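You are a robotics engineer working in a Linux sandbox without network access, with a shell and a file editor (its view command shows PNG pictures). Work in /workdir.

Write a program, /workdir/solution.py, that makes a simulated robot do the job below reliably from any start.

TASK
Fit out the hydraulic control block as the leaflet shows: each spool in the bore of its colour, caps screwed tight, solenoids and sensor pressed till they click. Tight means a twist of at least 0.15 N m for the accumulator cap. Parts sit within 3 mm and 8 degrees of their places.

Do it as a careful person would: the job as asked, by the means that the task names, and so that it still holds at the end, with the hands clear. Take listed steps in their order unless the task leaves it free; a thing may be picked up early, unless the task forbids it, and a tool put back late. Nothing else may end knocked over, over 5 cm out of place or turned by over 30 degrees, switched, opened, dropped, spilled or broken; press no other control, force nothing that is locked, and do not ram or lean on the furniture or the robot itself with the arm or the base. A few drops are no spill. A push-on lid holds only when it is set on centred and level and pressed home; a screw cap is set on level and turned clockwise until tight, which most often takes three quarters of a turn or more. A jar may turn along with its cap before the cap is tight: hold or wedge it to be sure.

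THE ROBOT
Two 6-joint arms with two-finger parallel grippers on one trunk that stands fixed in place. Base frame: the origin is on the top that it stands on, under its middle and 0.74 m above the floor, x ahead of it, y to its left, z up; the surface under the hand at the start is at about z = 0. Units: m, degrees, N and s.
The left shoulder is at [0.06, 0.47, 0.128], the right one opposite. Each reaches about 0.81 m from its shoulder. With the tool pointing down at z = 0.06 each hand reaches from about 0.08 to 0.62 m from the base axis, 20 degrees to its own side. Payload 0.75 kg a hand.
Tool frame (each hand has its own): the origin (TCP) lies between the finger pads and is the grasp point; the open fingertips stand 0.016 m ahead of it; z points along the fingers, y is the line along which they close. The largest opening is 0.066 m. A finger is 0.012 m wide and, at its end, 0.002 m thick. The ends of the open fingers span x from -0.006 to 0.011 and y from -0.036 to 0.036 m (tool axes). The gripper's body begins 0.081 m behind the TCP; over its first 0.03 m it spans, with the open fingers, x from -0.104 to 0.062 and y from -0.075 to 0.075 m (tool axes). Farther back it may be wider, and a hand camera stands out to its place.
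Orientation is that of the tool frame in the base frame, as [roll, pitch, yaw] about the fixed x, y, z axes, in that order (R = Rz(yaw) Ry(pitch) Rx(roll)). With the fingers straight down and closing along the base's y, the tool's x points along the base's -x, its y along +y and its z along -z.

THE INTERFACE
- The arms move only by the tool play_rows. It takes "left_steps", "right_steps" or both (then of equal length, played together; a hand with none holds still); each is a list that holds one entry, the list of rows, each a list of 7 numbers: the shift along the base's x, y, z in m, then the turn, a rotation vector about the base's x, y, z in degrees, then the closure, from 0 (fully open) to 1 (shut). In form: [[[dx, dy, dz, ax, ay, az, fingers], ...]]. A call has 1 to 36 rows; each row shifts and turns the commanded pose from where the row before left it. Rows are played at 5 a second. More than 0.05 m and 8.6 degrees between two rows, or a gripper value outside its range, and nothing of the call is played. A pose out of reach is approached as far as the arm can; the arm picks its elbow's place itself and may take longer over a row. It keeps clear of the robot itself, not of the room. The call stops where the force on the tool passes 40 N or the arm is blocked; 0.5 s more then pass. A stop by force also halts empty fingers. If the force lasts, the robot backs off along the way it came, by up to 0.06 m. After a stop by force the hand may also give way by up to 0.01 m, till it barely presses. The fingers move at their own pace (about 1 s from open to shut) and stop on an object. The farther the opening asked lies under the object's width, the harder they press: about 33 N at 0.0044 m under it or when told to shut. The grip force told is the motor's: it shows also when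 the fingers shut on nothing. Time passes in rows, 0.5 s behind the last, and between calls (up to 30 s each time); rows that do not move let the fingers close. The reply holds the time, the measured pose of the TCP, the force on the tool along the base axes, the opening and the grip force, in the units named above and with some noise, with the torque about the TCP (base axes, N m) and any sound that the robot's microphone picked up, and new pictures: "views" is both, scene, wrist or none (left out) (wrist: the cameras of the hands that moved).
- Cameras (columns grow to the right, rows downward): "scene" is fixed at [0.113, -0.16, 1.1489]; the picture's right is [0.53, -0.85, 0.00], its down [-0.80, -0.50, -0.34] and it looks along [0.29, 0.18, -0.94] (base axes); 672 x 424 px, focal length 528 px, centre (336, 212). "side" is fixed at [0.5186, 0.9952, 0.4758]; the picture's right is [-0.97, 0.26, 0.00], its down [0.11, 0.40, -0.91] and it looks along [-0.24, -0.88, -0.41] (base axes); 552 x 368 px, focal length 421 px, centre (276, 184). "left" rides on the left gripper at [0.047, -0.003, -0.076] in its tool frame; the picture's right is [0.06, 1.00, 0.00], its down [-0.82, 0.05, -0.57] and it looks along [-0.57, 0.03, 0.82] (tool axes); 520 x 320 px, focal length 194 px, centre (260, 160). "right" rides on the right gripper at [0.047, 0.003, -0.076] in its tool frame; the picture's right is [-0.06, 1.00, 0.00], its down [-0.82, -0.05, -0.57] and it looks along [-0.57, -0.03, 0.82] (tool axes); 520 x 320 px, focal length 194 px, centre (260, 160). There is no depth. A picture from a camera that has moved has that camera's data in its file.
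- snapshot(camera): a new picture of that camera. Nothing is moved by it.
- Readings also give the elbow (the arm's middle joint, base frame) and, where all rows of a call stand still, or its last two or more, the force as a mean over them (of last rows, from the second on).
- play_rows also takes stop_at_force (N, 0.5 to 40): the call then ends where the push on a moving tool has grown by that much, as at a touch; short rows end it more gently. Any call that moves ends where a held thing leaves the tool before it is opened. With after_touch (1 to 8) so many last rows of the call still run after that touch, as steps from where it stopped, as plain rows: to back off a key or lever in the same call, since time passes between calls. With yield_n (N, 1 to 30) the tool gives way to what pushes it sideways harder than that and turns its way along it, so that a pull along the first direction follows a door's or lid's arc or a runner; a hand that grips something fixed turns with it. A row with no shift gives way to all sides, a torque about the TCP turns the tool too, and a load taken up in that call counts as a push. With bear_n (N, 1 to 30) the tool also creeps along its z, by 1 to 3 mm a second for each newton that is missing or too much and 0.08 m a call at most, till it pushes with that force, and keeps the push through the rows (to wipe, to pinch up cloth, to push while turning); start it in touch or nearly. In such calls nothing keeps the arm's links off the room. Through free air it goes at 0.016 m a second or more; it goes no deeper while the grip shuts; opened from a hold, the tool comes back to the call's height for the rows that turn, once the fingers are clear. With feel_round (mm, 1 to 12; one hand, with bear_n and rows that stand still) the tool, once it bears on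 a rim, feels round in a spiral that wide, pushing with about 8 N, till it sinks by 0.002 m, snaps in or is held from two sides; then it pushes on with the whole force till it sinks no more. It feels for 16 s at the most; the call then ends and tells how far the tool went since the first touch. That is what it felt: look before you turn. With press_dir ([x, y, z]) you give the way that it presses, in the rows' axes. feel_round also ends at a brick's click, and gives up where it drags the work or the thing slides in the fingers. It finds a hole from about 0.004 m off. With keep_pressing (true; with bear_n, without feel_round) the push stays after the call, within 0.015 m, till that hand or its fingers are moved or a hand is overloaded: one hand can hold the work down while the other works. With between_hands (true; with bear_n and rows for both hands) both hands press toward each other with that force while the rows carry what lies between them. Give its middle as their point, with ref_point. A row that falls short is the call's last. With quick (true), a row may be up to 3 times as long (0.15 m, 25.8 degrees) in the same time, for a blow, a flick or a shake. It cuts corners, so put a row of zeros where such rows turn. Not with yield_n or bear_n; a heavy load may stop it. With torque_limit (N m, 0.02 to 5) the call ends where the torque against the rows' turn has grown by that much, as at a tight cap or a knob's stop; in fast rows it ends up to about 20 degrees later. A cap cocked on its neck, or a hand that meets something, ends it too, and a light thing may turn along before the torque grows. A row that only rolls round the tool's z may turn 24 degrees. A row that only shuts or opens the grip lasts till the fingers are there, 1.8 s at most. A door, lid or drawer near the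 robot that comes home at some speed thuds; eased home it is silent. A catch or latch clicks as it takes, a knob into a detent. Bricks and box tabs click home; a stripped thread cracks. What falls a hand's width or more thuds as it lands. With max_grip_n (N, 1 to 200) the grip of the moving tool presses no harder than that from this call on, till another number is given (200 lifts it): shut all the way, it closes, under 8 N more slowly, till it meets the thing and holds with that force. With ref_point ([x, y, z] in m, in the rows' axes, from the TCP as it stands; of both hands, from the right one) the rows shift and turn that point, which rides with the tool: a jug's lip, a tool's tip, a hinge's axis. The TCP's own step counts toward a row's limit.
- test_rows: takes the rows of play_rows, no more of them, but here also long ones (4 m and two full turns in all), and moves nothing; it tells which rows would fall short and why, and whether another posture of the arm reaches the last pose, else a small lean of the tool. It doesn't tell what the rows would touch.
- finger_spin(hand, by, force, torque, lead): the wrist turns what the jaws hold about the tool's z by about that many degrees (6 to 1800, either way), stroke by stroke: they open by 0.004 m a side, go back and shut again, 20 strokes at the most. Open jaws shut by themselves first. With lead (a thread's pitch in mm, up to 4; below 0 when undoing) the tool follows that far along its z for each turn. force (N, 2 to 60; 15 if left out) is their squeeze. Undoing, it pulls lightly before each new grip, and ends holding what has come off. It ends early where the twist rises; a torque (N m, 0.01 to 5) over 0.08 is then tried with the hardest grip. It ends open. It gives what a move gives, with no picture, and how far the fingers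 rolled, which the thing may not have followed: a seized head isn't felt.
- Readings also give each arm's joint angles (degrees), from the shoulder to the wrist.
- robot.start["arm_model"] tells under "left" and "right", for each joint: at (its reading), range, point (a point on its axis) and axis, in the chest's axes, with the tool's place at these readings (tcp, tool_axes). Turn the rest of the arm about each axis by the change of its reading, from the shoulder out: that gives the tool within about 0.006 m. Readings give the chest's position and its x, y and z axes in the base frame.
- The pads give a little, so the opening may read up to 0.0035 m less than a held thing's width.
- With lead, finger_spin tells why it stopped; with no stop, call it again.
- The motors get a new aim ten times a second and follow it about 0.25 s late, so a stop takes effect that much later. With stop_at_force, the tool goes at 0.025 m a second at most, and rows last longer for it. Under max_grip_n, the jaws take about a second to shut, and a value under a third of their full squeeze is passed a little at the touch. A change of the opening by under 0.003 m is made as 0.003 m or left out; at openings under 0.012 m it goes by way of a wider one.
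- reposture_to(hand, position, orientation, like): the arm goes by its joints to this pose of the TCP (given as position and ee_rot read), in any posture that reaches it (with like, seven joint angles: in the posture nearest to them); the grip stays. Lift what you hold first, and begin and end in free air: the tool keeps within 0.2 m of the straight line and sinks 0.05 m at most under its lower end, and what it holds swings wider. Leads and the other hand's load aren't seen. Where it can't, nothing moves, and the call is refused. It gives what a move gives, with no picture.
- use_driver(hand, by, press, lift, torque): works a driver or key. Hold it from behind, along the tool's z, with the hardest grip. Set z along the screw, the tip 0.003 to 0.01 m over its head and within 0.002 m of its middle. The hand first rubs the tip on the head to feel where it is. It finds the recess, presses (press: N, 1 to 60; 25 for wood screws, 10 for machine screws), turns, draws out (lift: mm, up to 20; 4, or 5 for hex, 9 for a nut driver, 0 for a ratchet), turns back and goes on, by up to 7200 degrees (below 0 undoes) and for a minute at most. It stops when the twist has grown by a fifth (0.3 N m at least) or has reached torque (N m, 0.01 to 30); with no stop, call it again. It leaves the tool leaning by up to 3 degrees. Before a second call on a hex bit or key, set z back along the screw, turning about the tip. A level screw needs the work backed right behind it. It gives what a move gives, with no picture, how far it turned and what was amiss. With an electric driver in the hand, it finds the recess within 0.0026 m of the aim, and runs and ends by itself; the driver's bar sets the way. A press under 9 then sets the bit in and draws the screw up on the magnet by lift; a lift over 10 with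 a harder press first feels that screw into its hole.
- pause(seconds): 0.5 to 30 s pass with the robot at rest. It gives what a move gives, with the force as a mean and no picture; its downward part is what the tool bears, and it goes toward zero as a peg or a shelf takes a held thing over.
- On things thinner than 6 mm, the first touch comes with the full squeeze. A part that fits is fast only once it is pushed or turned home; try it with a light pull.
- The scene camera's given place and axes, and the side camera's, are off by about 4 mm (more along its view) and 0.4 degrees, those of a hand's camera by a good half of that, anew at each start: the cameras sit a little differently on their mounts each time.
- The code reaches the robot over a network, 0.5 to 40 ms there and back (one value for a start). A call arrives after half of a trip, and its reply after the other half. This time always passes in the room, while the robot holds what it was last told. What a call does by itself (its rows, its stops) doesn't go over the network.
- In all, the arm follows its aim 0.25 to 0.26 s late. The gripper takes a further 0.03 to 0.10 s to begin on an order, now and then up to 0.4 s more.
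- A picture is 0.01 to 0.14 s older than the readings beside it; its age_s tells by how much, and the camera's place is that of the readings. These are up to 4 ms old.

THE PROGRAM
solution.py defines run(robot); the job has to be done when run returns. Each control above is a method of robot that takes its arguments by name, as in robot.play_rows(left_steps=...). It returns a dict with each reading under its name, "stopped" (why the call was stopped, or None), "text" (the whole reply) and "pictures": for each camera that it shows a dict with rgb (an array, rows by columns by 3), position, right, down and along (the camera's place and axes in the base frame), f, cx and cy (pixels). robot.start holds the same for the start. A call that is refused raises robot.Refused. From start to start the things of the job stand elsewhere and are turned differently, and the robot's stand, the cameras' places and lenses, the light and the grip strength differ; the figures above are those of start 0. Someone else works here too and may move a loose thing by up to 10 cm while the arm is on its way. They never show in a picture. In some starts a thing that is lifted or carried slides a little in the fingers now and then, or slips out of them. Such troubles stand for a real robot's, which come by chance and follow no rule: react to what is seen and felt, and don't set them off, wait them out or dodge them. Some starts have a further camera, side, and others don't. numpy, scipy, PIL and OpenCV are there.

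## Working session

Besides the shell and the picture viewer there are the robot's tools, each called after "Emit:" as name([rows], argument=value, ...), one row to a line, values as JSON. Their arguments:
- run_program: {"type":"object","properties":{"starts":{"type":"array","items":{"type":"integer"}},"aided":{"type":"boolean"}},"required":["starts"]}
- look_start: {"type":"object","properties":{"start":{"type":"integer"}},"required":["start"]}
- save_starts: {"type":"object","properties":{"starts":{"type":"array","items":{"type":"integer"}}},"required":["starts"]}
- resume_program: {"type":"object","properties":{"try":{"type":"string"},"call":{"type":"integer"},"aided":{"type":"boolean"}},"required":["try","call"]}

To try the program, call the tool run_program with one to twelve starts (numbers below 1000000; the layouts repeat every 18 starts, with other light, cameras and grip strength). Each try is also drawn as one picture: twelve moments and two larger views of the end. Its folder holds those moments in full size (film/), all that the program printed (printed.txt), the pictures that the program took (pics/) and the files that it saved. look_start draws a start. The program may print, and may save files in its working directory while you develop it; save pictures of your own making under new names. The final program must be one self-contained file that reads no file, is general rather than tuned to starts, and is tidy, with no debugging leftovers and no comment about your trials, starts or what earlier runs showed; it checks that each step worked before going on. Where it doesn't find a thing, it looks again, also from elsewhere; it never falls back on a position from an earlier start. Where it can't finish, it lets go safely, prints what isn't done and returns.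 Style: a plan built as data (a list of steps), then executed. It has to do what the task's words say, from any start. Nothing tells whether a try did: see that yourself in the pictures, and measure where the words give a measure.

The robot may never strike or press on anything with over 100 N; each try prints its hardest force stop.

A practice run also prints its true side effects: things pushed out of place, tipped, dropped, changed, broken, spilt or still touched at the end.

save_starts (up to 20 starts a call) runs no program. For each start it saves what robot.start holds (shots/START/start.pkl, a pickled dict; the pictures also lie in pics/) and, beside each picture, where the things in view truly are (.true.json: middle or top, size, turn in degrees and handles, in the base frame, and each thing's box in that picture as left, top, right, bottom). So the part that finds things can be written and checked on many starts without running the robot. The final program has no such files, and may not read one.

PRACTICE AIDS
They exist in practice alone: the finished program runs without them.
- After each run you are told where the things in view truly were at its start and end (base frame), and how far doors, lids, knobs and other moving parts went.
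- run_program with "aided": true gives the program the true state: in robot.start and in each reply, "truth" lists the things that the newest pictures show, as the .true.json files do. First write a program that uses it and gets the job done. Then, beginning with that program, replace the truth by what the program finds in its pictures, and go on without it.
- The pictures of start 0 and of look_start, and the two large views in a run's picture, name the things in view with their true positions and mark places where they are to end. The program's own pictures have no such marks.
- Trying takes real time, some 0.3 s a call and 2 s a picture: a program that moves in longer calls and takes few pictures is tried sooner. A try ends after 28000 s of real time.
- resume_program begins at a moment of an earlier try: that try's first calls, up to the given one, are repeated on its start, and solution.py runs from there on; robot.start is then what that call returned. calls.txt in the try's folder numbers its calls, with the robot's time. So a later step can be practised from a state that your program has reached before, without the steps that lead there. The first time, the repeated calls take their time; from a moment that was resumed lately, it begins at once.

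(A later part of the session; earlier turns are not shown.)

```bash
cd /workdir; cat src/j_cell.py src/a_geom.py
```

```text
# ---------------------------------------------------------------- the work cell

BELIEVED = 0.38
# Ways to look at a point: the tool's tilt in degrees and the row of the picture that shows the point.
GLANCES = ((0, 70), (20, 70), (45, 70), (0, 130), (0, 190), (-20, 130))


def nearest_first(start, postures):
    left, tour = list(postures), [start]
    while left:
        tour.append(left.pop(int(np.argmin([np.abs(q - tour[-1]).max() for q in left]))))
    return tour[1:]


def block_tour(arm, block, solids, count, seed):
    """Postures, as unlike as can be, from which the hand camera sees the block."""
    rng = np.random.default_rng(seed)
    shape, found = hand_shape(OPENING), []
    for _ in range(500):
        spot = on_block(block, [0.01, rng.uniform(-0.05, 0.05), BLOCK_TOP])
        azimuth, tilt, distance, row = rng.uniform([-np.pi, 0, 0.15, 60], [np.pi, 42 * DEG, 0.25, 100])
        q = arm.solve(*arm.aim(spot, azimuth, tilt, distance, row))
        if q is not None and arm.room(q, shape, solids) > 0.03:
            found.append(q)
    if len(found) <= count:
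        return found
    scaled, chosen = found / np.std(found, 0), [0]
    while len(chosen) < count:
        chosen.append(np.linalg.norm(scaled[:, None] - scaled[chosen], axis=-1).min(1).argmax())
    return [found[i] for i in chosen]


def bench_tour(arm, solids, swing=0.0):
    """Postures from which the hand camera sees the arm's half of the bench."""
    shape, found = hand_shape(OPENING), []
    for radius, tilt in ((0.19, -12), (0.3, -3), (0.4, 5), (0.48, 20)):
        for waist in (-50, -20, 10, 40, 68):
            azimuth = (waist * DEG - swing) * arm.kinematics.signs[0]
            spot = arm.kinematics.shoulder * [1, 1, 0] + radius * heading(azimuth)
            options = (arm.solve(spot + UP * z, tool_axes(azimuth, tilt * DEG)) for z in (0.19, 0.24, 0.3))
            q = next((q for q in options if q is not None and arm.room(q, shape, solids) > 0.025), None)
            if q is not None and abs(spot[1]) < 0.66:
                found.append(q)
    return found


def lookouts(arm, point, solids, clutter, count, distances):
    """Postures that show a point from close by and from unlike directions."""
    shape, options = hand_shape(OPENING), []
    for azimuth, (tilt, row), distance in product(np.arange(0, 360, 30) * DEG, GLANCES, distances):
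        position, axes = arm.aim(point, azimuth, tilt * DEG, distance, row)
        q = arm.solve(position, axes)
        if q is not None:
            eye = arm.calibration.camera(position, axes)[0]
            steepness = (-4 if ground_under(point) else 3) * unit(eye - point)[2]
            options.append((q, eye, strain(q, axes) + distance / 0.03 + steepness))
    if not options:
        return []
    postures, eyes, costs = map(np.array, zip(*options))
    sights = (eyes - point) / np.linalg.norm(eyes - point, axis=1, keepdims=True)
    costs += 20 * blocked(eyes, point + 0.03 * sights, solids)
    seen, chosen = [], []
    while len(chosen) < count and np.isfinite(costs).any():
        alike = sum(12 * np.clip((sights @ sight - 0.6) / 0.4, 0, 1) ** 2 for sight in seen)
        best = np.argmin(costs + alike + np.abs(postures - ([arm.joints] + chosen)[-1]).max(1))
        costs[best] = np.inf
        if arm.room(postures[best], shape, solids + clutter) > 8 * MM:
            chosen.append(postures[best])
            seen.append(sights[best])
    return chosen


class Cell:
    """The robot and what it knows of the things around it.

    `tall` are the solids that may hide a part, `loose` has each loose part with the share of it that fitted its
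    pictures, and `fitted` the part that stands out of each bore. `sought` tells which kinds may still lie about."""

    def __init__(self, robot, sought):
        self.link, self.sought = Link(robot), sought
        self.arms = [Arm(self.link, hand) for hand in HANDS]
        self.tall = self.robot = robot_solids([arm.kinematics.shoulder for arm in self.arms])
        self.block, self.trays, self.casts = None, [], {}
        self.loose, self.fitted, self.close_ups = {}, {}, []
        self.margin, self.clutter = 25 * MM, [CLUTTER]

    def mouth(self, bore):
        return on_block(self.block, BORES[bore])

    def fit(self, kind, bore):
        """Notes a part that has gone into its bore, if it stays in sight."""
        if kind.seat:
            self.fitted[bore] = Part.entered(kind, self.mouth(bore), kind.seat)

    def believes(self, part):
        """Whether a loose part is more than a shadow or a hole, which have no vivid colour and fit poorly."""
        return self.loose[part] > BELIEVED or any(colour in HUES for colour in part.kind.colours)

    def solids(self, without=None):
        parts = (part for part in (*self.loose, *self.fitted.values()) if part is not without)
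        return self.tall + self.trays + [solid for part in parts for solid in part.solids()]

    def move(self, arm, q):
        shape, solids = hand_shape(arm.gap, arm.load), self.solids()
        for margin in (self.margin, self.margin / 2):
            way = arm.route(q, shape, solids, self.clutter, margin)
            if way:
                return arm.follow(way)
        raise NoWay(f"there is no free way for the {arm.hand} arm")

    def park(self, arm):
        q = arm.kinematics.inverse(arm.kinematics.shoulder * [1, 0.96, 0] + [0.27, 0, 0.2], tool_axes(0))
        if np.abs(q - arm.joints).max() > 5 * DEG:
            self.move(arm, q)

    def travel(self, arm, q):
        """Takes one arm to a posture, with the other one out of the way."""
        for other in self.arms:
            if other is not arm:
                self.park(other)
        self.move(arm, q)

    def tour(self, arm, postures):
        """Pictures from those of the postures that the arm can get to."""
        arm.grip(OPENING)
        views = []
        for q in nearest_first(arm.joints, postures):
            try:
                self.travel(arm, q)
            except NoWay:
                continue
            views.append(arm.look())
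        return views

    def labelled(self, view, ground):
        label_pixels(view, self.casts[view.hand])
        if ground:
            return hide_all_but_top(view, self.block, self.fitted.values())
        return hide_furniture(view, self.tall, self.trays, self.fitted.values())

    def nearest_arm(self, point):
        return min(self.arms, key=lambda arm: arm.radius(point))

    def spot_block(self):
        """The block's rough pose, as most of the cameras agree on it."""
        views = [View.of(picture) for picture in self.link.robot.start["pictures"].values()]
        for arm in self.arms:
            self.park(arm)
        views += [View.of(self.link.call("snapshot", camera=camera)["pictures"][camera])
                  for camera in self.link.robot.start["pictures"] if camera not in HANDS]
        for arm in (None, *self.arms):
            if arm is not None:
                spots = (np.array([x, 0.3 * arm.kinematics.shoulder[1], 0.27]) for x in (0.2, 0.35))
                postures = (arm.solve(spot, tool_axes(0)) for spot in spots)
                views += self.tour(arm, [q for q in postures if q is not None])
            poses = np.array([pose for pose in map(find_block, views) if pose is not None]).reshape(-1, 3)
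            agree = (np.abs(poses[:, None] - poses) < [0.035, 0.035, 0.25]).all(-1)
            if agree.sum(1).max(initial=0) >= 2:
                return np.median(poses[agree[agree.sum(1).argmax()]], 0)
        raise Trouble("the block wasn't found")

    def prepare(self):
        """Finds the block, calibrates the arms on it and maps the bench."""
        self.block, views = self.spot_block(), []
        for seed in range(3):
            keep_out = [leaflet_solid(self.block[0] + 0.14, self.block[1], 0, 0.8)]
            self.tall = self.robot + block_solids(self.block) + keep_out
            for arm in self.arms:
                views += self.tour(arm, block_tour(arm, self.block, self.solids() + [CLUTTER], 12, seed))
            self.block, fixes, misses = calibrate({arm.hand: arm.calibration for arm in self.arms}, self.block, views)
            P('cal', self.block, len(fixes), misses)  # dev
            if all(sum(fix.view.hand == hand and miss < 5 for fix, miss in zip(fixes, misses)) >= 7 for hand in HANDS):
                break
        else:
            raise Trouble("the arms couldn't be calibrated on the block")
        for arm in self.arms[::-1]:
            views += self.tour(arm, bench_tour(arm, self.solids() + [CLUTTER]))
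        self.casts = {hand: colour_cast([view for view in views if view.hand == hand]) for hand in HANDS}
        for view in views:
            label_pixels(view, self.casts[view.hand])
        self.trays = find_trays(views, self.block)
        self.tall = self.robot + block_solids(self.block) + (find_backdrop(views, self.block) or keep_out)
        self.margin = 12 * MM
        self.update(views, *self.bench, 0.0, self.sought())

    @property
    def bench(self):
        """The corners of the area where parts are looked for."""
        return np.array([-0.05, -0.68]), np.array([self.block[0] + 0.33, 0.68])

    @property
    def ledges(self):
        """The low things that a part may lean on."""
        return self.trays + block_solids(self.block)[-1:]

    def update(self, views, low, high, ground, kinds):
        """Takes the loose parts between two corners of the bench or the block from these views, and returns them."""
        views = [self.labelled(view, ground) for view in views]
        for part in list(self.loose):
            inside = ground_under(part.centre) == ground and ((part.centre[:2] > low) & (part.centre[:2] < high)).all()
            if inside and best_views(views, part.centre):
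                del self.loose[part]
        for view, part in product(views, self.loose):
            hide_part(view, part)
        found = dict(find_parts(views, low - 0.01, high + 0.01, ground, self.ledges, kinds))
        P('   found', '; '.join('%s %s z%.2f s%.2f' % (p.kind.name, (p.centre * 1e3).round(), p.axis[2], s) for p, s in found.items()))  # dev
        if ground:
            fits = [settle(part, views) for part in list(found)[:3]]
            P('   on top', [((p.centre * 1e3).round(1), p.axis, round(f)) for p, f in fits], [(t['name'], t['centre'], t.get('tilt')) for t in last_truth() if t.get('centre', [0, 0, 0])[2] > 0.077 and 'tilt' in t])  # dev
            found = {part: 1.0 for part, fit in sorted(fits, key=lambda fit: -fit[1])[:1] if fit > 27}
        self.loose.update(found)
        return list(found)

    def inspect(self, arm, point, reach, count, kind):
        """Looks closely round a point of the bench for any parts, or of the block for one of a kind. Returns them."""
        distances, ground = np.array([0.09, 0.12, 0.15]) + reach, ground_under(point)
        self.clutter = [CLUTTER, Solid.standing(*self.block, BLOCK_HALF, ground + CLUTTER_HEIGHT)]
        try:
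            postures = lookouts(arm, point, self.solids(), self.clutter, count + (ground > 0), distances)
            self.close_ups = self.tour(arm, postures)
        finally:
            self.clutter = [CLUTTER]
        if not self.close_ups:
            return []
        kinds = [kind] if ground else self.sought()
        return self.update(self.close_ups, point[:2] - reach, point[:2] + reach, ground, kinds)

    def survey(self, swing):
        """Looks over the whole bench, from places that are swung aside by this angle."""
        views = []
        for arm in self.arms:
            views += self.tour(arm, bench_tour(arm, self.solids() + [CLUTTER], swing))
        self.update(views, *self.bench, 0.0, self.sought())
"""Fits out the hydraulic control block in the order of its leaflet."""
import time  # dev
from dataclasses import dataclass, replace
from functools import cached_property
from itertools import product

import cv2
import numpy as np
from scipy.optimize import least_squares
from scipy.spatial.transform import Rotation

MM = 1e-3
DEG = np.pi / 180
UP = np.array([0.0, 0.0, 1.0])
HANDS = ("left", "right")


# ---------------------------------------------------------------- geometry

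def rot_y(angle):
    c, s = np.cos(angle), np.sin(angle)
    return np.array([[c, 0, s], [0, 1, 0], [-s, 0, c]])


def rot_z(angle):
    c, s = np.cos(angle), np.sin(angle)
    return np.array([[c, -s, 0], [s, c, 0], [0, 0, 1]])


def from_rotvec(vector):
    return cv2.Rodrigues(np.asarray(vector, float))[0]


def to_rotvec(matrix):
    return Rotation.from_matrix(matrix).as_rotvec()


def unit(vector):
    return np.asarray(vector, float) / np.linalg.norm(vector)


def heading(angle):
    return np.array([np.cos(angle), np.sin(angle), 0.0])


def tool_axes(azimuth, tilt=0.0):
    """Fingers down, the hand camera facing `azimuth`, the fingertips swung that way by `tilt`."""
    return rot_z(azimuth) @ rot_y(-tilt) @ np.diag([-1.0, 1.0, -1.0])


class Kinematics:
    """A six-joint arm with a spherical wrist, measured from the robot's own arm model."""

    def __init__(self, model, chest):
        used = [0, 1, 3, 4, 5, 6]
        points, axes = np.array(model["point"])[used], np.array(model["axis"])[used]
        self.shoulder = points[1] + np.round(chest, 3)
        side = np.sign(axes[0, 2])
        self.signs = np.array([side, 1, 1, side, 1, side])
        self.upper = np.linalg.norm(points[2] - points[1])
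        self.fore = np.linalg.norm(points[4] - points[2])
        self.tool = np.linalg.norm(np.array(model["tcp"]) - points[4])
        self.crank = np.arccos((points[2] - points[1])[2] / self.upper)
        lean = np.sign((points[2] - points[1]) @ heading(np.radians(model["at"][0]) * side))
        self.crank = lean * self.crank - np.radians(model["at"][1])

    def chain(self, q):
        """Elbow, wrist and TCP positions and the tool's axes."""
        q = q * self.signs
        waist = rot_z(q[0])
        elbow = self.shoulder + (waist @ rot_y(q[1] + self.crank))[:, 2] * self.upper
        forearm = waist @ rot_y(q[1] + q[2])
        wrist = elbow + forearm[:, 2] * self.fore
        axes = forearm @ rot_z(q[3]) @ rot_y(q[4]) @ rot_z(q[5])
        return elbow, wrist, wrist + axes[:, 2] * self.tool, axes

    def forward(self, q):
        return self.chain(q)[2:]

    def inverse(self, position, axes):
        """The elbow-up joint angles for a pose, or None if it is too far."""
        w = position - self.tool * axes[:, 2] - self.shoulder
        radius, a, b = np.hypot(w[0], w[1]), self.upper, self.fore
        cosine = (w @ w - a * a - b * b) / (2 * a * b)
        if abs(cosine) > 1:
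            return None
        bend = np.arccos(cosine)
        q0 = np.arctan2(w[1], w[0])
        q1 = np.arctan2(radius, w[2]) - np.arctan2(b * np.sin(bend), a + b * cosine) - self.crank
        q2 = bend + self.crank
        m = (rot_z(q0) @ rot_y(q1 + q2)).T @ axes
        wrist = np.arctan2(m[1, 2], m[0, 2]), np.arccos(np.clip(m[2, 2], -1, 1)), np.arctan2(m[2, 1], -m[2, 0])
        return np.array([q0, q1, q2, *wrist]) * self.signs


@dataclass(eq=False)
class View:
    """A picture with its camera's place; the columns of `axes` are right, down and along."""
    rgb: np.ndarray
    position: np.ndarray
    axes: np.ndarray
    f: float
    centre: np.ndarray
    hand: str = None
    joints: np.ndarray = None
    gap: float = None
    free: np.ndarray = None
    labels: np.ndarray = None

    @classmethod
    def of(cls, picture):
        axes = Rotation.from_matrix(np.array([picture[k] for k in ("right", "down", "along")]).T).as_matrix()
        return cls(np.asarray(picture["rgb"]), np.array(picture["position"], float), axes, picture["f"],
                   np.array([picture["cx"], picture["cy"]]) - 0.5)

    def project(self, points):
        local = (np.asarray(points) - self.position) @ self.axes
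        depth = local[..., 2:]
        return np.where(depth > 0.01, self.f * local[..., :2] / np.maximum(depth, 0.01) + self.centre, -1e4)

    def rays(self, pixels):
        flat = (np.asarray(pixels, float) - self.centre) / self.f
        return np.concatenate([flat, np.ones_like(flat[..., :1])], -1) @ self.axes.T

    def on_plane(self, pixels, height):
        rays = self.rays(pixels)
        return self.position + rays * ((height - self.position[2]) / np.minimum(rays[..., 2:], -1e-6))

    def sees(self, pixels):
        """Which pixels lie in the picture and are not hidden by the fingers."""
        free = np.ones(self.rgb.shape[:2], np.uint8) if self.free is None else self.free.astype(np.uint8)
        return sample(free, pixels, cv2.INTER_NEAREST, cv2.BORDER_CONSTANT) > 0


def clearance(mask):
    """How many pixels away from each pixel the nearest one of the mask is."""
    return cv2.distanceTransform(np.uint8(mask == 0), cv2.DIST_L2, 5)


def sample(image, pixels, how=cv2.INTER_LINEAR, border=cv2.BORDER_REPLICATE):
    """The image's values at an array of (column, row) positions."""
    grid = np.asarray(pixels, np.float32)
    flat = grid.reshape(-1, grid.shape[-2], 2) if grid.ndim > 2 else grid.reshape(1, -1, 2)
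    return cv2.remap(image, flat, None, how, borderMode=border).reshape(grid.shape[:-1] + image.shape[2:])
```

```bash
cd /workdir; cat src/d_arm.py; cat rl2.py t_f4.py t_pis.py; cat t_plan2.py
```

```text
# ---------------------------------------------------------------- the arms

OPENING = 66 * MM
ROW_SHIFT, ROW_TURN, MOST_ROWS = 0.045, 8 * DEG, 36
FOOT_ZONE = 0.2, 0.16  # radius and height round an arm's foot, where the robot may refuse a posture
LOWEST, HIGHEST = np.array([[-60, -60, 26, -110, 12, -165], [72, 66, 160, 110, 120, 165]]) * DEG  # easy joint angles
STIFFNESS = np.array([200, 190, 300, 100, 200, 6.4])  # of the joints, in N m per radian


class Trouble(Exception):
    """Something didn't go as it should."""


class NoWay(Trouble):
    """An arm has no free way to where it should go."""


class Missing(Trouble):
    """The fingers don't meet a part in the bore where it should be."""


def closure_for(gap):
    return float(np.clip(1 - gap / OPENING, 0, 1))


def ramp(start, end, step=0.3 * DEG):
    return list(np.linspace(start, end, int(np.abs(end - start).max() / step) + 2)[1:])


class Link:
    """The robot, its newest reply and the sounds that it has heard."""

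    def __init__(self, robot):
        self.robot, self.reply, self.heard = robot, robot.start, ""

    def call(self, control, **arguments):
        try:
            reply = getattr(self.robot, control)(**arguments)
        except self.robot.Refused as refusal:
            raise Trouble(f"{control} was refused: {refusal}") from None
        if "left_position" in reply:
            self.reply = reply
        self.heard += str(reply.get("heard", ""))
        return reply


class Arm:
    """One arm, moved by its true poses. Joint angles are always those that the motors read.

    `command` is the pose that the motors were last told, or None where a stop has left it unknown.
    `load` is the part that the hand has taken, in the tool frame."""

    def __init__(self, link, hand):
        self.link, self.hand = link, hand
        start = link.reply
        self.kinematics = Kinematics(start["arm_model"][hand], start["chest position"])
        self.first_view = View.of(start["pictures"][hand])
        self.calibration = Calibration(self.kinematics, self.reading, self.first_view)
        self.command, self.closure, self.load = None, 0.0, None

    def read(self, name):
        return self.link.reply[f"{self.hand}_{name}"]

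    @property
    def reading(self):
        return np.array(self.read("position")), Rotation.from_euler("xyz", self.read("ee_rot"), True).as_matrix()

    @property
    def joints(self):
        return self.kinematics.inverse(*self.reading)

    @property
    def pose(self):
        return self.calibration.tool(self.joints)

    @property
    def gap(self):
        return self.read("finger_gap")

    @property
    def twist(self):
        return abs(self.read("ft_torque") @ self.reading[1][:, 2])

    def place(self, point, q=None):
        """Where a point of the tool frame is."""
        position, axes = self.calibration.tool(self.joints if q is None else q)
        return position + axes @ point

    def holds(self, held):
        return self.closure == 1 and -4 * MM < self.gap - held.span < 1.5 * MM

    def radius(self, point):
        return np.hypot(*(point - self.kinematics.shoulder)[:2])

    def solve(self, position, axes, nearest=FOOT_ZONE[0]):
        """Joint angles for a true pose that the arm takes with ease, or None."""
        q = self.calibration.joints(position, axes)
        if q is None or (q < LOWEST).any() or (q > HIGHEST).any():
            return None
        _, wrist, tool, _ = self.kinematics.chain(q)
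        return q if self.radius(wrist) > 0.17 and (self.radius(tool) > nearest or tool[2] > FOOT_ZONE[1]) else None

    def line(self, start, end, step):
        """Joint angles along the straight line between two true poses, or None."""
        turn = to_rotvec(end[1] @ start[1].T)
        count = int(max(np.linalg.norm(end[0] - start[0]) / step, np.linalg.norm(turn) / (150 * DEG * step))) + 1
        path = [self.calibration.joints(start[0] + (end[0] - start[0]) * t, from_rotvec(turn * t) @ start[1])
                for t in np.arange(1, count + 1) / count]
        return None if any(q is None for q in path) else path

    def rows(self, path, stretch=1):
        """Rows that take the command through the given joint angles. They are rounded as the robot would round them."""
        rows = []
        for position, axes in map(self.kinematics.forward, path):
            shift, turn = position - self.command[0], to_rotvec(axes @ self.command[1].T)
            count = int(max(np.linalg.norm(shift) / ROW_SHIFT, np.linalg.norm(turn) / ROW_TURN) / stretch) + 1
            shift, turn = np.round(shift / count, 4), np.round(turn / count / DEG, 2)
            rows += [[*shift.tolist(), *turn.tolist(), self.closure]] * count
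            self.command = self.command[0] + count * shift, from_rotvec(count * turn * DEG) @ self.command[1]
        return rows

    def play(self, rows, **options):
        """Plays rows and tells whether they ran to their end."""
        for first in range(0, len(rows), MOST_ROWS):
            reply = self.link.call("play_rows", **{f"{self.hand}_steps": [rows[first:first + MOST_ROWS]]}, **options)
            if reply["stopped"] or any("out of reach" in key for key in reply):
                self.command = None
                return False
        return True

    def lag(self, q, way):
        """How far the joints stay beyond their command after moving up (way 1) or down (-1), or at rest (0)."""
        _, wrist, position, _ = self.kinematics.chain(q)
        inner, outer = self.radius(wrist), self.radius(position)
        sag = [0, 2.6 * inner + 0.85 * outer - 0.3, 0.42,
               -0.5 * np.sin(q[3]) * np.sin(q[4]) * np.sin(q[1] + q[2]), 0.65 * (outer - inner), 0]
        friction = [0.17, 0.25 + 1.7 * inner, 0.47, 0.15, 0.3, 0.15]
        return (np.array(sag) - way * np.array(friction)) * DEG

    def leading(self, path):
        """Commands that run ahead of a path by the joints' lag, and one that then holds its end."""
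        commands, last, way = [], self.joints, np.zeros(6)
        for q in path:
            moves = np.abs(q - last) > 0.06 * DEG
            way, last = np.where(moves, np.sign(q - last), way), np.where(moves, q, last)
            commands.append(q - self.lag(q, way))
        return commands + [commands[-1], path[-1] - self.lag(path[-1], 0)]

    def follow(self, path):
        """Goes through joint angles, and slows down before the end so as not to swing past it."""
        if self.command is None:
            self.take_command()
        *_, before, end = self.joints, *path
        halvings = np.arange(1, np.log2(max(np.abs(end - before).max() / (0.07 * DEG), 1)) / 1.3)
        path = [*path[:-1], *(end + (before - end) * 0.4 ** k for k in halvings), end]
        if not self.play(self.rows(self.leading(path))):
            reason = self.link.reply["stopped"]
            raise Trouble(f"the {self.hand} arm was {reason}") if reason else NoWay(f"the {self.hand} arm fell short")

    def admits(self, path):
        """Asks the robot whether the hand may come from above and go through these joint angles."""
        if self.command is None:
            self.take_command()
        command, above = self.command, self.raised(path[0], 0.2)[-1]
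        rows = self.rows(self.leading([*np.linspace(self.joints, above, 6)[1:], *path]), 10)
        self.command = command
        return not any("fall short" in key for key in self.link.call("test_rows", **{f"{self.hand}_steps": [rows]}))

    def glide(self, start, end, step=6 * MM):
        """Follows the straight line between two true poses."""
        path = self.line(start, end, step)
        if path is None:
            raise Trouble(f"the {self.hand} arm can't reach that far")
        self.follow(path)

    def swung(self, q, point, height):
        """The posture in which the shoulder alone has brought a point of the tool frame to a height, and that point."""
        for _ in range(3):
            place = self.place(point, q)
            q = q + np.eye(6)[1] * (place[2] - height) / self.radius(place)
        return q, place

    def swing(self, point, height):
        """Moves the shoulder alone, which keeps the other joints just where their friction holds them."""
        self.follow(ramp(self.joints, self.swung(self.joints, point, height)[0]))

    def press(self, q, point, force):
        """Goes to a posture in which a point of the tool frame touches something, and pushes it straight down."""
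        levers = np.array([self.place(point, q + step) - self.place(point, q) for step in np.eye(6) * MM])[:, 2] / MM
        self.follow(ramp(self.joints, q) + ramp(q, q - force * levers / STIFFNESS))

    def rolled(self, q, angle):
        """The posture with the tool rolled to this angle, which grows clockwise as the wrist sees it."""
        return np.r_[q[:5], angle * self.kinematics.signs[5]]

    def centre(self, point, target):
        """Nudges the wrist till a swing of the shoulder would bring a point of the tool frame to the target."""
        for _ in range(4):
            q = self.joints
            place, *beside = (self.swung(q + step, point, target[2])[1][:2] for step in (0, *np.eye(6)[3:5] * DEG))
            if np.linalg.norm(place - target[:2]) < 0.5 * MM:
                break
            turns = np.linalg.solve((beside - place).T, target[:2] - place)
            self.follow([q + np.clip(turns, -2, 2) @ np.eye(6)[3:5] * DEG * 0.85])

    def back_off(self, shift):
        """Shifts the tool from wherever it is commanded to."""
        self.play([[*(shift / 4).tolist(), 0.0, 0.0, 0.0, self.closure]] * 4)
        self.command = None

    def take_command(self):
        """Holds the present pose by an absolute order, so that the command is known again."""
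        position, axes = self.kinematics.forward(self.joints - self.lag(self.joints, 0))
        position, angles = position.round(4), Rotation.from_matrix(axes).as_euler("xyz", True).round(1)
        self.link.call("reposture_to", hand=self.hand, position=position.tolist(), orientation=angles.tolist(),
                       like=list(self.read("joint angles")))
        self.command = position, Rotation.from_euler("xyz", angles, True).as_matrix()

    def room(self, q, shape, solids, enough=0.04):
        """The room left around the hand, shaped as given, and the forearm."""
        elbow, wrist, position, axes = self.calibration.chain(q)
        links = np.vstack([np.linspace(elbow, wrist, 8), np.linspace(wrist, position - 0.145 * axes[:, 2], 3)])
        return min(room_for(shape[0] @ axes.T + position, shape[1], solids, enough),
                   room_for(links, np.full(len(links), 40 * MM), solids, enough))

    def raised(self, q, height):
        """A way up from a posture until the TCP is that high: straight if it can be, or else by the shoulder alone."""
        position, axes = self.calibration.tool(q)
        if position[2] >= height:
            return [q]
        top = position + UP * (height - position[2]), axes
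        if self.solve(*top) is not None:
            return [q] + (self.line((position, axes), top, 0.025) or [])
        end = self.swung(q, np.zeros(3), height)[0]
        return [q] + ramp(q, end, 2.5 * DEG) * bool(self.radius(position) > FOOT_ZONE[0] and end[1] > LOWEST[1])

    def route(self, goal, shape, solids, clutter, margin):
        """The lowest free way from here to the goal that crosses over the clutter, or None."""
        start = self.joints
        rooms = (self.room(q, shape, solids) for q in (start, goal))
        ends = [min(margin, room - 0.3 * abs(room) - MM) for room in rooms]
        for height in (0.09, 0.11, 0.13, 0.15, 0.17, 0.2, 0.24, 0.28, 0.33):
            up, down = self.raised(start, height), self.raised(goal, height)[::-1]
            count = int(np.max(np.abs(down[0] - up[-1]) / [4, 4, 5, 7, 7, 7]) / DEG) + 1
            across = np.linspace(up[-1], down[0], 2 * count + 1)
            legs = (across, solids + clutter, margin), (up[1:], solids, ends[0]), (down[:-1], solids, ends[1])
            if all(self.room(q, shape, near, margin) >= least for leg, near, least in legs for q in leg):
                return up[1:] + list(across[2::2]) + down[1:]
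        return None

    def grip(self, gap):
        if closure_for(gap) != self.closure:
            self.closure = closure_for(gap)
            self.play([[0.0] * 6 + [self.closure]] * 2)

    def look(self):
        reply = self.link.call("snapshot", camera=self.hand)
        view = View.of(reply["pictures"][self.hand])
        view.hand, view.joints, view.gap = self.hand, self.joints, self.gap
        return self.calibration.prepare(view)

    def aim(self, point, azimuth, tilt, distance, row=70):
        """The tool pose that shows a point at the given row of the picture's middle column."""
        axes = tool_axes(azimuth, tilt)
        offset, camera = self.calibration.camera(np.zeros(3), axes)
        down = (row - self.first_view.centre[1]) / self.first_view.f
        return point - distance * camera @ unit([0, down, 1]) - offset, axes
"""offline helpers for runs of the final build (pictures only)"""
exec(open('/workdir/rl.py').read())
import os
class Fin:
    def __init__(s,run,start):
        s.dir=f'/workdir/runs/{run}_start{start}';s.start=pickle.load(open(f'/workdir/shots/{start}/start.pkl','rb'))
        s.files={int(f.split('/')[-1].split('_')[0]):f for f in glob.glob(s.dir+'/pics/*.png') if f.endswith(('left.png','right.png')) and '/000_' not in f}
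        s.ids=sorted(s.files)
        class R: start=s.start;Refused=KeyError
        s.j=Job(R,PLAN);s.c=s.j.cell;s.arms={a.hand:a for a in s.c.arms}
        s.calls=[l.split() for l in open(s.dir+'/calls.txt')]
    def raw(s,i,gap=OPENING):
        f=s.files[i];d=json.load(open(f[:-3]+'json'));d['rgb']=np.array(Image.open(f).convert('RGB'));v=View.of(d);v.hand=f.split('_')[-1][:-4];a=s.arms[v.hand]
        R=v.axes@a.calibration.mount[1].T;v.joints=a.kinematics.inverse(v.position-R@a.calibration.mount[0],R);v.gap=gap;v.id=i;v.arm=a
        return a.calibration.prepare(v)
    def prepare(s,last):
        c=s.c;p=s.dir+'/prep.pkl'
        if os.path.exists(p): restore(s.j,pickle.load(open(p,'rb')));return
        V=[s.raw(i) for i in s.ids if i<=last];P0=[find_block(v) for v in V[:8]];c.block=np.median([b for b in P0 if b is not None],0)
        c.block,fx,mi=calibrate({h:a.calibration for h,a in s.arms.items()},c.block,V[:26]);print(c.block,mi)
        for v in V: v.arm.calibration.prepare(v)
        c.casts={h:colour_cast([v for v in V if v.hand==h]) for h in HANDS}
        for v in V: label_pixels(v,c.casts[v.hand])
        c.trays=find_trays(V,c.block);c.tall=c.robot+block_solids(c.block)+find_backdrop(V,c.block);c.margin=12*MM;c.update(V,*c.bench,0.0,c.sought())
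        pickle.dump(dump(s.j),open(p,'wb'))
    def trace(s,a,b):
        for i in s.ids:
            if a<=i<=b:
                v=s.raw(i);p,R=v.arm.calibration.tool(v.joints);print(i,v.hand[0],(p*1e3).round().astype(int),'tilt%.0f'%np.degrees(np.arccos(-R[2,2])),end=' | ')
        print()
exec(open('rl2.py').read())
f=Fin('027',59);f.prepare(149);c=f.c;j=f.j;k=KINDS['valve spring']
j.steps=PLAN[PLAN.index(('put in','valve spring','gold')):]
for b in ACCUMULATORS: c.fit(KINDS['cap'],b)
c.loose={p:s for p,s in c.loose.items() if p.kind.name not in('cap','piston','accumulator spring') and (p.kind!=k or abs(p.centre[0]-.083)<.01)}
m=np.array([.083,.173,.01]);ims=[]
V=[f.raw(i) for i in (910,912)];F=c.update(V,m[:2]-CLOSE,m[:2]+CLOSE,0,c.sought());ims+=pairs(V,F,m,170,0.04)
V=[f.raw(i) for i in (915,917,919,921,923)];F=c.update(V,m[:2]-WIDE,m[:2]+WIDE,0,c.sought());ims+=pairs(V,F,m,170,0.04)
mont(ims,7)
exec(open('t_plan2.py').read().split("def simulate")[0].split('\n',2)[2])
def adm(self,path): return True
Arm.admits=adm
for p in F:
    pl=j.planner(p.kind,'gold');o=pl.options(p);print(p.kind.name,p.centre*1e3,[(t.arm.hand[0],lean_of(t.held),round(t.cost,1)) for t in o])
    pl=j.planner(p.kind,'gold',BRUSHING);o=pl.options(p);print('  brush',[(t.arm.hand[0],lean_of(t.held),round(t.cost,1)) for t in o])
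import glob,sys,re
for f in sorted(glob.glob('runs/025_start*/out.txt')+glob.glob('runs/026_start*/out.txt')):
    on=False;o=[]
    for l in open(f):
        w=l.split()
        if len(w)<2: continue
        if w[1]=='==':
            if o: print(f[5:-8],' '.join(o)[:330])
            o=[];on="'piston'" in l
        if not on: continue
        if w[1]=='held':
            m=re.search(r'\] (\S+) -> \[(.*?)\] (\S+) ?(true .*)?',l);t=re.search(r'tilt (\S+) \(mine (\d+)',l)
            o.append('%s>%s%s'%(m[1],m[3],'(t%s m%s)'%t.groups() if t else ''))
        if w[1]=='doubted': o.append('D')
        if w[1]=='enter': o.append('E')
        if w[1]=='down': o.append('.')
        if w[1]=='TROUBLE': o.append('!'+w[4]);on=False
exec(open('rl.py').read())
exec(open('t_find2.py').read().split("if __name__")[0].split('\n',1)[1])
def simulate(j):
    c=j.cell;o=[];n=[0]
    def adm(self,path): n[0]+=1;return min(self.radius(self.kinematics.forward(q)[0])-0.03*abs(self.kinematics.forward(q)[1][:,1]@unit((self.kinematics.forward(q)[0]-self.kinematics.shoulder)*[1,1,0])) for q in path)>0.125
    Arm.admits=adm
    while j.steps:
        act,kn,bore=j.steps[0];k=KINDS[kn];txt=kn[:3]+':'
        if act=='put in':
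          for _ in range(3):
            t=time.time();pl=j.planner(k,bore);parts=j.candidates(k);m=pl.plan(parts) or j.clearing(parts,bore);t=time.time()-t
            if m is None: txt+='NONE%s'%[p.centre[:2] for p in parts];break
            txt+='%s%s%d/%.0f'%('' if m.part.kind==k else '['+m.part.kind.name+']',m.take.arm.hand[0],lean_of(m.take.held),m.cost)+('(%.0fs)'%t if t>5 else '');del c.loose[m.part]
            if m.rest is None: txt+='d%.0f'%(entry_depth(m.take.held)*1e3);break
            c.loose[m.rest]=1;txt+='>'
          if k.seat: c.fitted[bore]=Part.entered(k,c.mouth(bore),k.seat)
          o.append(txt)
        del j.steps[0]
    print('  ',' '.join(o),'asks',n[0])
for s in sys.argv[2:]:
    r,j,V=survey(f'{sys.argv[1]}_start{s}');j.steps=list(PLAN);j.cell.loose=dict(find_parts(V,*j.cell.bench,0,j.cell.ledges,KINDS.values()));t=time.time();print(s);simulate(j);print('   %.0fs'%(time.time()-t))
```

```bash
cd /workdir; cat rl.py; cat dev.py; cat ed.py; cat t_held6.py; python3 t_pis.py | tail -30
```

```text
"""offline helpers for runs made with dev.py"""
exec(open('/workdir/t_dbg.py').read().split("if __name__=='__main__':\n    ims")[0])
exec(open('/workdir/dev.py').read().split("def run(robot)")[0])
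from PIL import Image
def P(*a): print(*a)
class Run:
    def __init__(s,name):
        s.dir=glob.glob(f'/workdir/runs/{name}*')[0];s.start,s.log=pickle.load(open(s.dir+'/log.pkl','rb'));s.states=pickle.load(open(s.dir+'/states.pkl','rb'))
        s.files=sorted(glob.glob(s.dir+'/pics/*.png'))
    def job(s,call):
        class R: start=s.start;Refused=KeyError
        j=Job(R,PLAN);k=max([k for k in s.states if k<=call] or [min(s.states)]);restore(j,s.states[k]);j.cell.link.reply=s.reply(call);return j
    def reply(s,call): return next((r for n,_,_,r in s.log[:call][::-1] if 'left_position' in r),s.start)
    def snaps(s,a=0,b=9999): return [i+1 for i,(n,_,k,r) in enumerate(s.log) if n=='snapshot' and k['camera'] in HANDS and a<=i+1<=b]
    def pic(s,call):
        h=s.log[call-1][2]['camera'];o=[i for i in s.snaps() if s.log[i-1][2]['camera']==h];F=[f for f in s.files if f.endswith(f'_{h}.png')]
        F.sort(key=lambda f:int(f.split('/')[-1].split('_')[0]));return np.array(Image.open(F[len(F)-len(o)+o.index(call)]).convert('RGB'))
    def view(s,call,job=None):
        j=job or s.job(call);n,_,k,r=s.log[call-1];h=k['camera'];a=j.cell.arms[HANDS.index(h)];j.cell.link.reply=s.reply(call)
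        j.cell.link.call=lambda *x,**y:{'pictures':{h:{**r['pictures'][h],'rgb':s.pic(call)}}}
        v=j.cell.labelled(a.look(),0);v.arm=a;v.job=j;v.truth=r.get('truth');return v

def zoom(v,parts,c=None,size=240,r=0.028):
    c=parts[0].centre if c is None else c;u=v.project(c);k=size/2/(v.f*r/((c-v.position)@v.axes[:,2]))
    g=(np.stack(np.meshgrid(np.arange(size),np.arange(size)),-1)-size/2)/k+u
    im=(255*(sample(np.ascontiguousarray(v.rgb),g,cv2.INTER_CUBIC)/255)**0.7).astype('u1')
    for p,col in zip(parts,[(255,0,255),(0,255,255),(255,255,0)]*9):
        for x in (v.project(edge_points(p,v.position)[0])-u)*k+size/2: cv2.circle(im,tuple((x*8).astype(int).tolist()),5,col,-1,cv2.LINE_AA,3)
    return im
def lab(v): return replace(v,rgb=PAL[v.labels].astype('u1'))
def pairs(V,parts,c=None,size=130,r=0.035): return [np.vstack([zoom(v,[],parts[0].centre if c is None else c,size,r),zoom(lab(v),parts,c,size,r)]) for v in V]
def show(name,a,b):
    r=Run(name);j=r.job(a)
    for c in range(a,b+1):
        n,_,k,rep=r.log[c-1]
        if 'left_position' not in rep: print(c,n,k.get('camera',''));continue
        j.cell.link.reply=rep;hand='left' if 'left_steps' in k or k.get('hand')=='left' else 'right';arm=j.cell.arms[HANDS.index(hand)]
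        rows=k.get(hand+'_steps',[[]])[0]
        print(c,n[:4],hand[0],len(rows),'pos',(arm.pose[0]*1e3).round(1),'q',(arm.joints/DEG).round(1),'F',arm.read('ft_force'),'gap',arm.gap, 'sum',(np.sum(rows,0)[:3]*1e3).round(1) if len(rows) else '',rep.get('heard',''))
def last_truth(): return []

# ======== dev only
import pickle, base64, zlib, traceback
np.set_printoptions(precision=2,suppress=True,linewidth=200)
STATE=None;DEVPLAN=None;BUDGET=1700
class Rec:
    """wraps the robot and logs all calls"""
    def __init__(s,robot): s.r=robot; s.start=robot.start; s.Refused=robot.Refused; s.log=[]; s.states={}
    def __getattr__(s,n):
        def f(**k):
            if sum(l[0]!='test_rows' for l in s.log)>BUDGET: raise KeyError('budget')
            r=getattr(s.r,n)(**k)
            s.log.append((n,'',k,{**r,'pictures':{c:{a:b for a,b in p.items() if a!='rgb'} for c,p in r.get('pictures',{}).items()}}))
            ex={a:b for a,b in r.items() if not a.startswith(('left_','right_','chest','left joints','right joints')) and a not in('text','pictures','truth','time_s','camera','stops so far') and b}
            if ex and n not in('snapshot','test_rows'): P('     !',n,str(ex)[:400])
            return r
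        return f
    def save(s): pickle.dump((s.start,s.log),open('log.pkl','wb'));pickle.dump(s.states,open('states.pkl','wb'))
OUT=None;REC=None;T0=time.time()
def P(*a):
    global OUT
    OUT=OUT or open('out.txt','w');print('%4d'%len(REC.log),*a,file=OUT,flush=True)
def lean_of(h): return round(float(np.degrees(np.arctan2(-h.axis[0],-h.axis[2]))),1)
def last_truth(): return next((r.get('truth') for n,_,_,r in REC.log[::-1] if n=='snapshot'),None) or []
def truth_in_hand(arm,h):
    p,R=arm.pose;T=[t for t in last_truth() if h.kind.name in t['name']]
    if not T: return ''
    t=min(T,key=lambda t:np.linalg.norm(t['centre']-p));return 'true %s tilt %s (mine %.0f)'%((np.array(t['centre'])-p)@R*1e3,t.get('tilt'),np.degrees(np.arccos((R@h.axis)[2])))
def truth_near(arm,x):
    arm.look();return [(t['name'],((np.array(t['centre'])-x)*1e3).round(1).tolist(),t.get('tilt')) for t in last_truth() if 'centre' in t and np.hypot(*(t['centre']-x)[:2])<0.025]
def dump(job):
    c=job.cell;so=lambda s:(s.centre,s.axes,s.half,s.rounding);pa=lambda p:(p.kind.name,p.centre,p.axis)
    return dict(steps=list(job.steps),block=c.block,tall=[so(s) for s in c.tall],trays=[so(s) for s in c.trays],casts=c.casts,loose=[(pa(p),s) for p,s in c.loose.items()],
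      fitted={b:pa(p) for b,p in c.fitted.items()},arms=[(a.calibration.errors,a.calibration.mount,a.command,a.closure,dict(a.kinematics.__dict__)) for a in c.arms],cams=list(c.link.robot.start['pictures']))
def restore(job,d):
    c=job.cell;pa=lambda p:Part(KINDS[p[0]],*p[1:])
    job.steps=d['steps'];c.block=d['block'];c.tall=[Solid(*s) for s in d['tall']];c.trays=[Solid(*s) for s in d['trays']];c.casts=d['casts'];c.margin=12*MM
    c.loose={pa(p):s for p,s in d['loose']};c.fitted={b:pa(p) for b,p in d['fitted'].items()}
    for a,(e,m,cmd,cl,k) in zip(c.arms,d['arms']): a.kinematics.__dict__.update(k);a.calibration.set(e);a.calibration.mount=m;a.command=cmd;a.closure=cl
def checkpoint(job):
    REC.states[len(REC.log)]=dump(job);P('==',job.steps[0],'t%.0f real%.0f'%(job.cell.link.reply['time_s'],time.time()-T0));REC.save()
def run(robot):
    global REC
    REC=Rec(robot)
    if STATE:
        d,s0=pickle.loads(zlib.decompress(base64.b64decode(STATE)));REC.start={**s0,**{k:v for k,v in robot.start.items() if k not in('pictures','arm_model')}}
    try:
        job=Job(REC,DEVPLAN or PLAN)
        if STATE: restore(job,d);job.steps=list(DEVPLAN or job.steps)
        else: job.cell.prepare()
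        experiment(job)
    except Exception: P(traceback.format_exc()[-1200:]);print('EXC')
    finally: REC.save()
def experiment(job): job.work();job.finish();P('DONE real%.0f'%(time.time()-T0));print('DONE')
def edit(p,*pairs):
    s=open(p).read()
    for a,b in pairs:
        assert s.count(a)==1,(p,a,s.count(a))
        s=s.replace(a,b)
    open(p,'w').write(s)
def between(p,a,b):
    s=open(p).read();i=s.index(a);return s[i:s.index(b,i)] if b else s[i:]
import pickle,numpy as np
D=pickle.load(open('/tmp/h1.pkl.out','rb'))+pickle.load(open('/tmp/h2.pkl.out','rb'))
for d in D:
    R=d['res'];val=R[:,1]-R[:,2];near=np.abs(R[:,0])<10;b=val.argmax();gain=val[b]-(val[near].max() if near.any() else 0)
    if (abs(R[b,0])>10 and gain>2) or abs(d['tilt']-d['mine'])>7: print(d['run'][9:],d['call'],d['kind'][:12],'park' if d['park'] else '    ','true %d prior %d | best %d -> tilt %d fit %.0f gain %.0f'%(d['tilt'],d['mine'],R[b,0],R[b,3],R[b,1],gain))
025_start32 -19.0>-19.0(t0 m0) D -19.0>-19.0(t18 m18) -19.0>-19.0(t1 m0) E . .
025_start32 -36.3>-34.8(t2 m1) -9.5>-11.6(t1 m2) E . .
025_start35 -11.9>-7.4(t1 m4) D -11.9>-13.1(t12 m14) -13.1>-12.2(t3 m1) E . .
025_start35 -20.4>-20.1(t1 m0) E . . .
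026_start36 -10.9>-19.0 D -10.9>-19.0 -19.0>-19.0 E . . . D -19.0>-19.3 -19.3>-19.3 E . . . . . .
026_start36 -11.9>-14.9 D -11.9>-19.4 -19.4>-18.2 E . . . D -19.4>-19.4 -19.4>-19.1 E . . . !didn't
026_start36 -12.4>-21.4 D -12.4>-16.9 -16.9>-20.2 E . . . .
026_start37 -13.6>-17.8 E . .
026_start37 -18.9>-18.9 E . . . .
026_start41 -11.4>-15.6 D -11.4>-15.9 -15.9>-16.8 E . .
026_start41 -13.1>-17.0 E . . .
026_start43 -10.5>-15.9 E . . .
026_start43 -29.3>-29.0 E .
026_start44 -12.8>-18.8 D -12.8>-17.3 -17.3>-18.8 E .
026_start44 29.0>29.3 -13.5>-18.3 E . . .
026_start45 -19.4>-19.1 E . . .
026_start45 36.9>36.9 -12.2>-14.6 D -12.2>-12.5 -12.5>-14.9 E . .
026_start46 -15.3>-17.1 E . . .
026_start46 -12.6>-18.6 E . .
026_start47 -13.5>-16.5 D -13.5>-17.4 -17.4>-17.4 E . . .
026_start47 -22.0>-22.0 E . . . .
026_start49 -11.8>-17.2 D -11.8>-18.7 -18.7>-19.6 E . . . . !has
026_start49 -13.6>-20.5 D -13.6>-18.1 -18.1>-18.4 E . . .
026_start49 -10.7>-19.7 D -10.7>-17.6 -17.6>-17.6 E . . .
026_start50 -19.0>-19.0 E . .
026_start50 -35.6>-35.6 -11.5>-19.3 D -11.5>-11.5 -11.5>-18.4 E . . .
026_start51 -11.7>-19.2 E . .
026_start51 -28.8>-28.8 E .
026_start52 -12.9>-18.3 E . . .
026_start52 18.6>17.4 -12.2>-17.0 D -12.2>-17.3 -17.3>-17.3 E . .
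```

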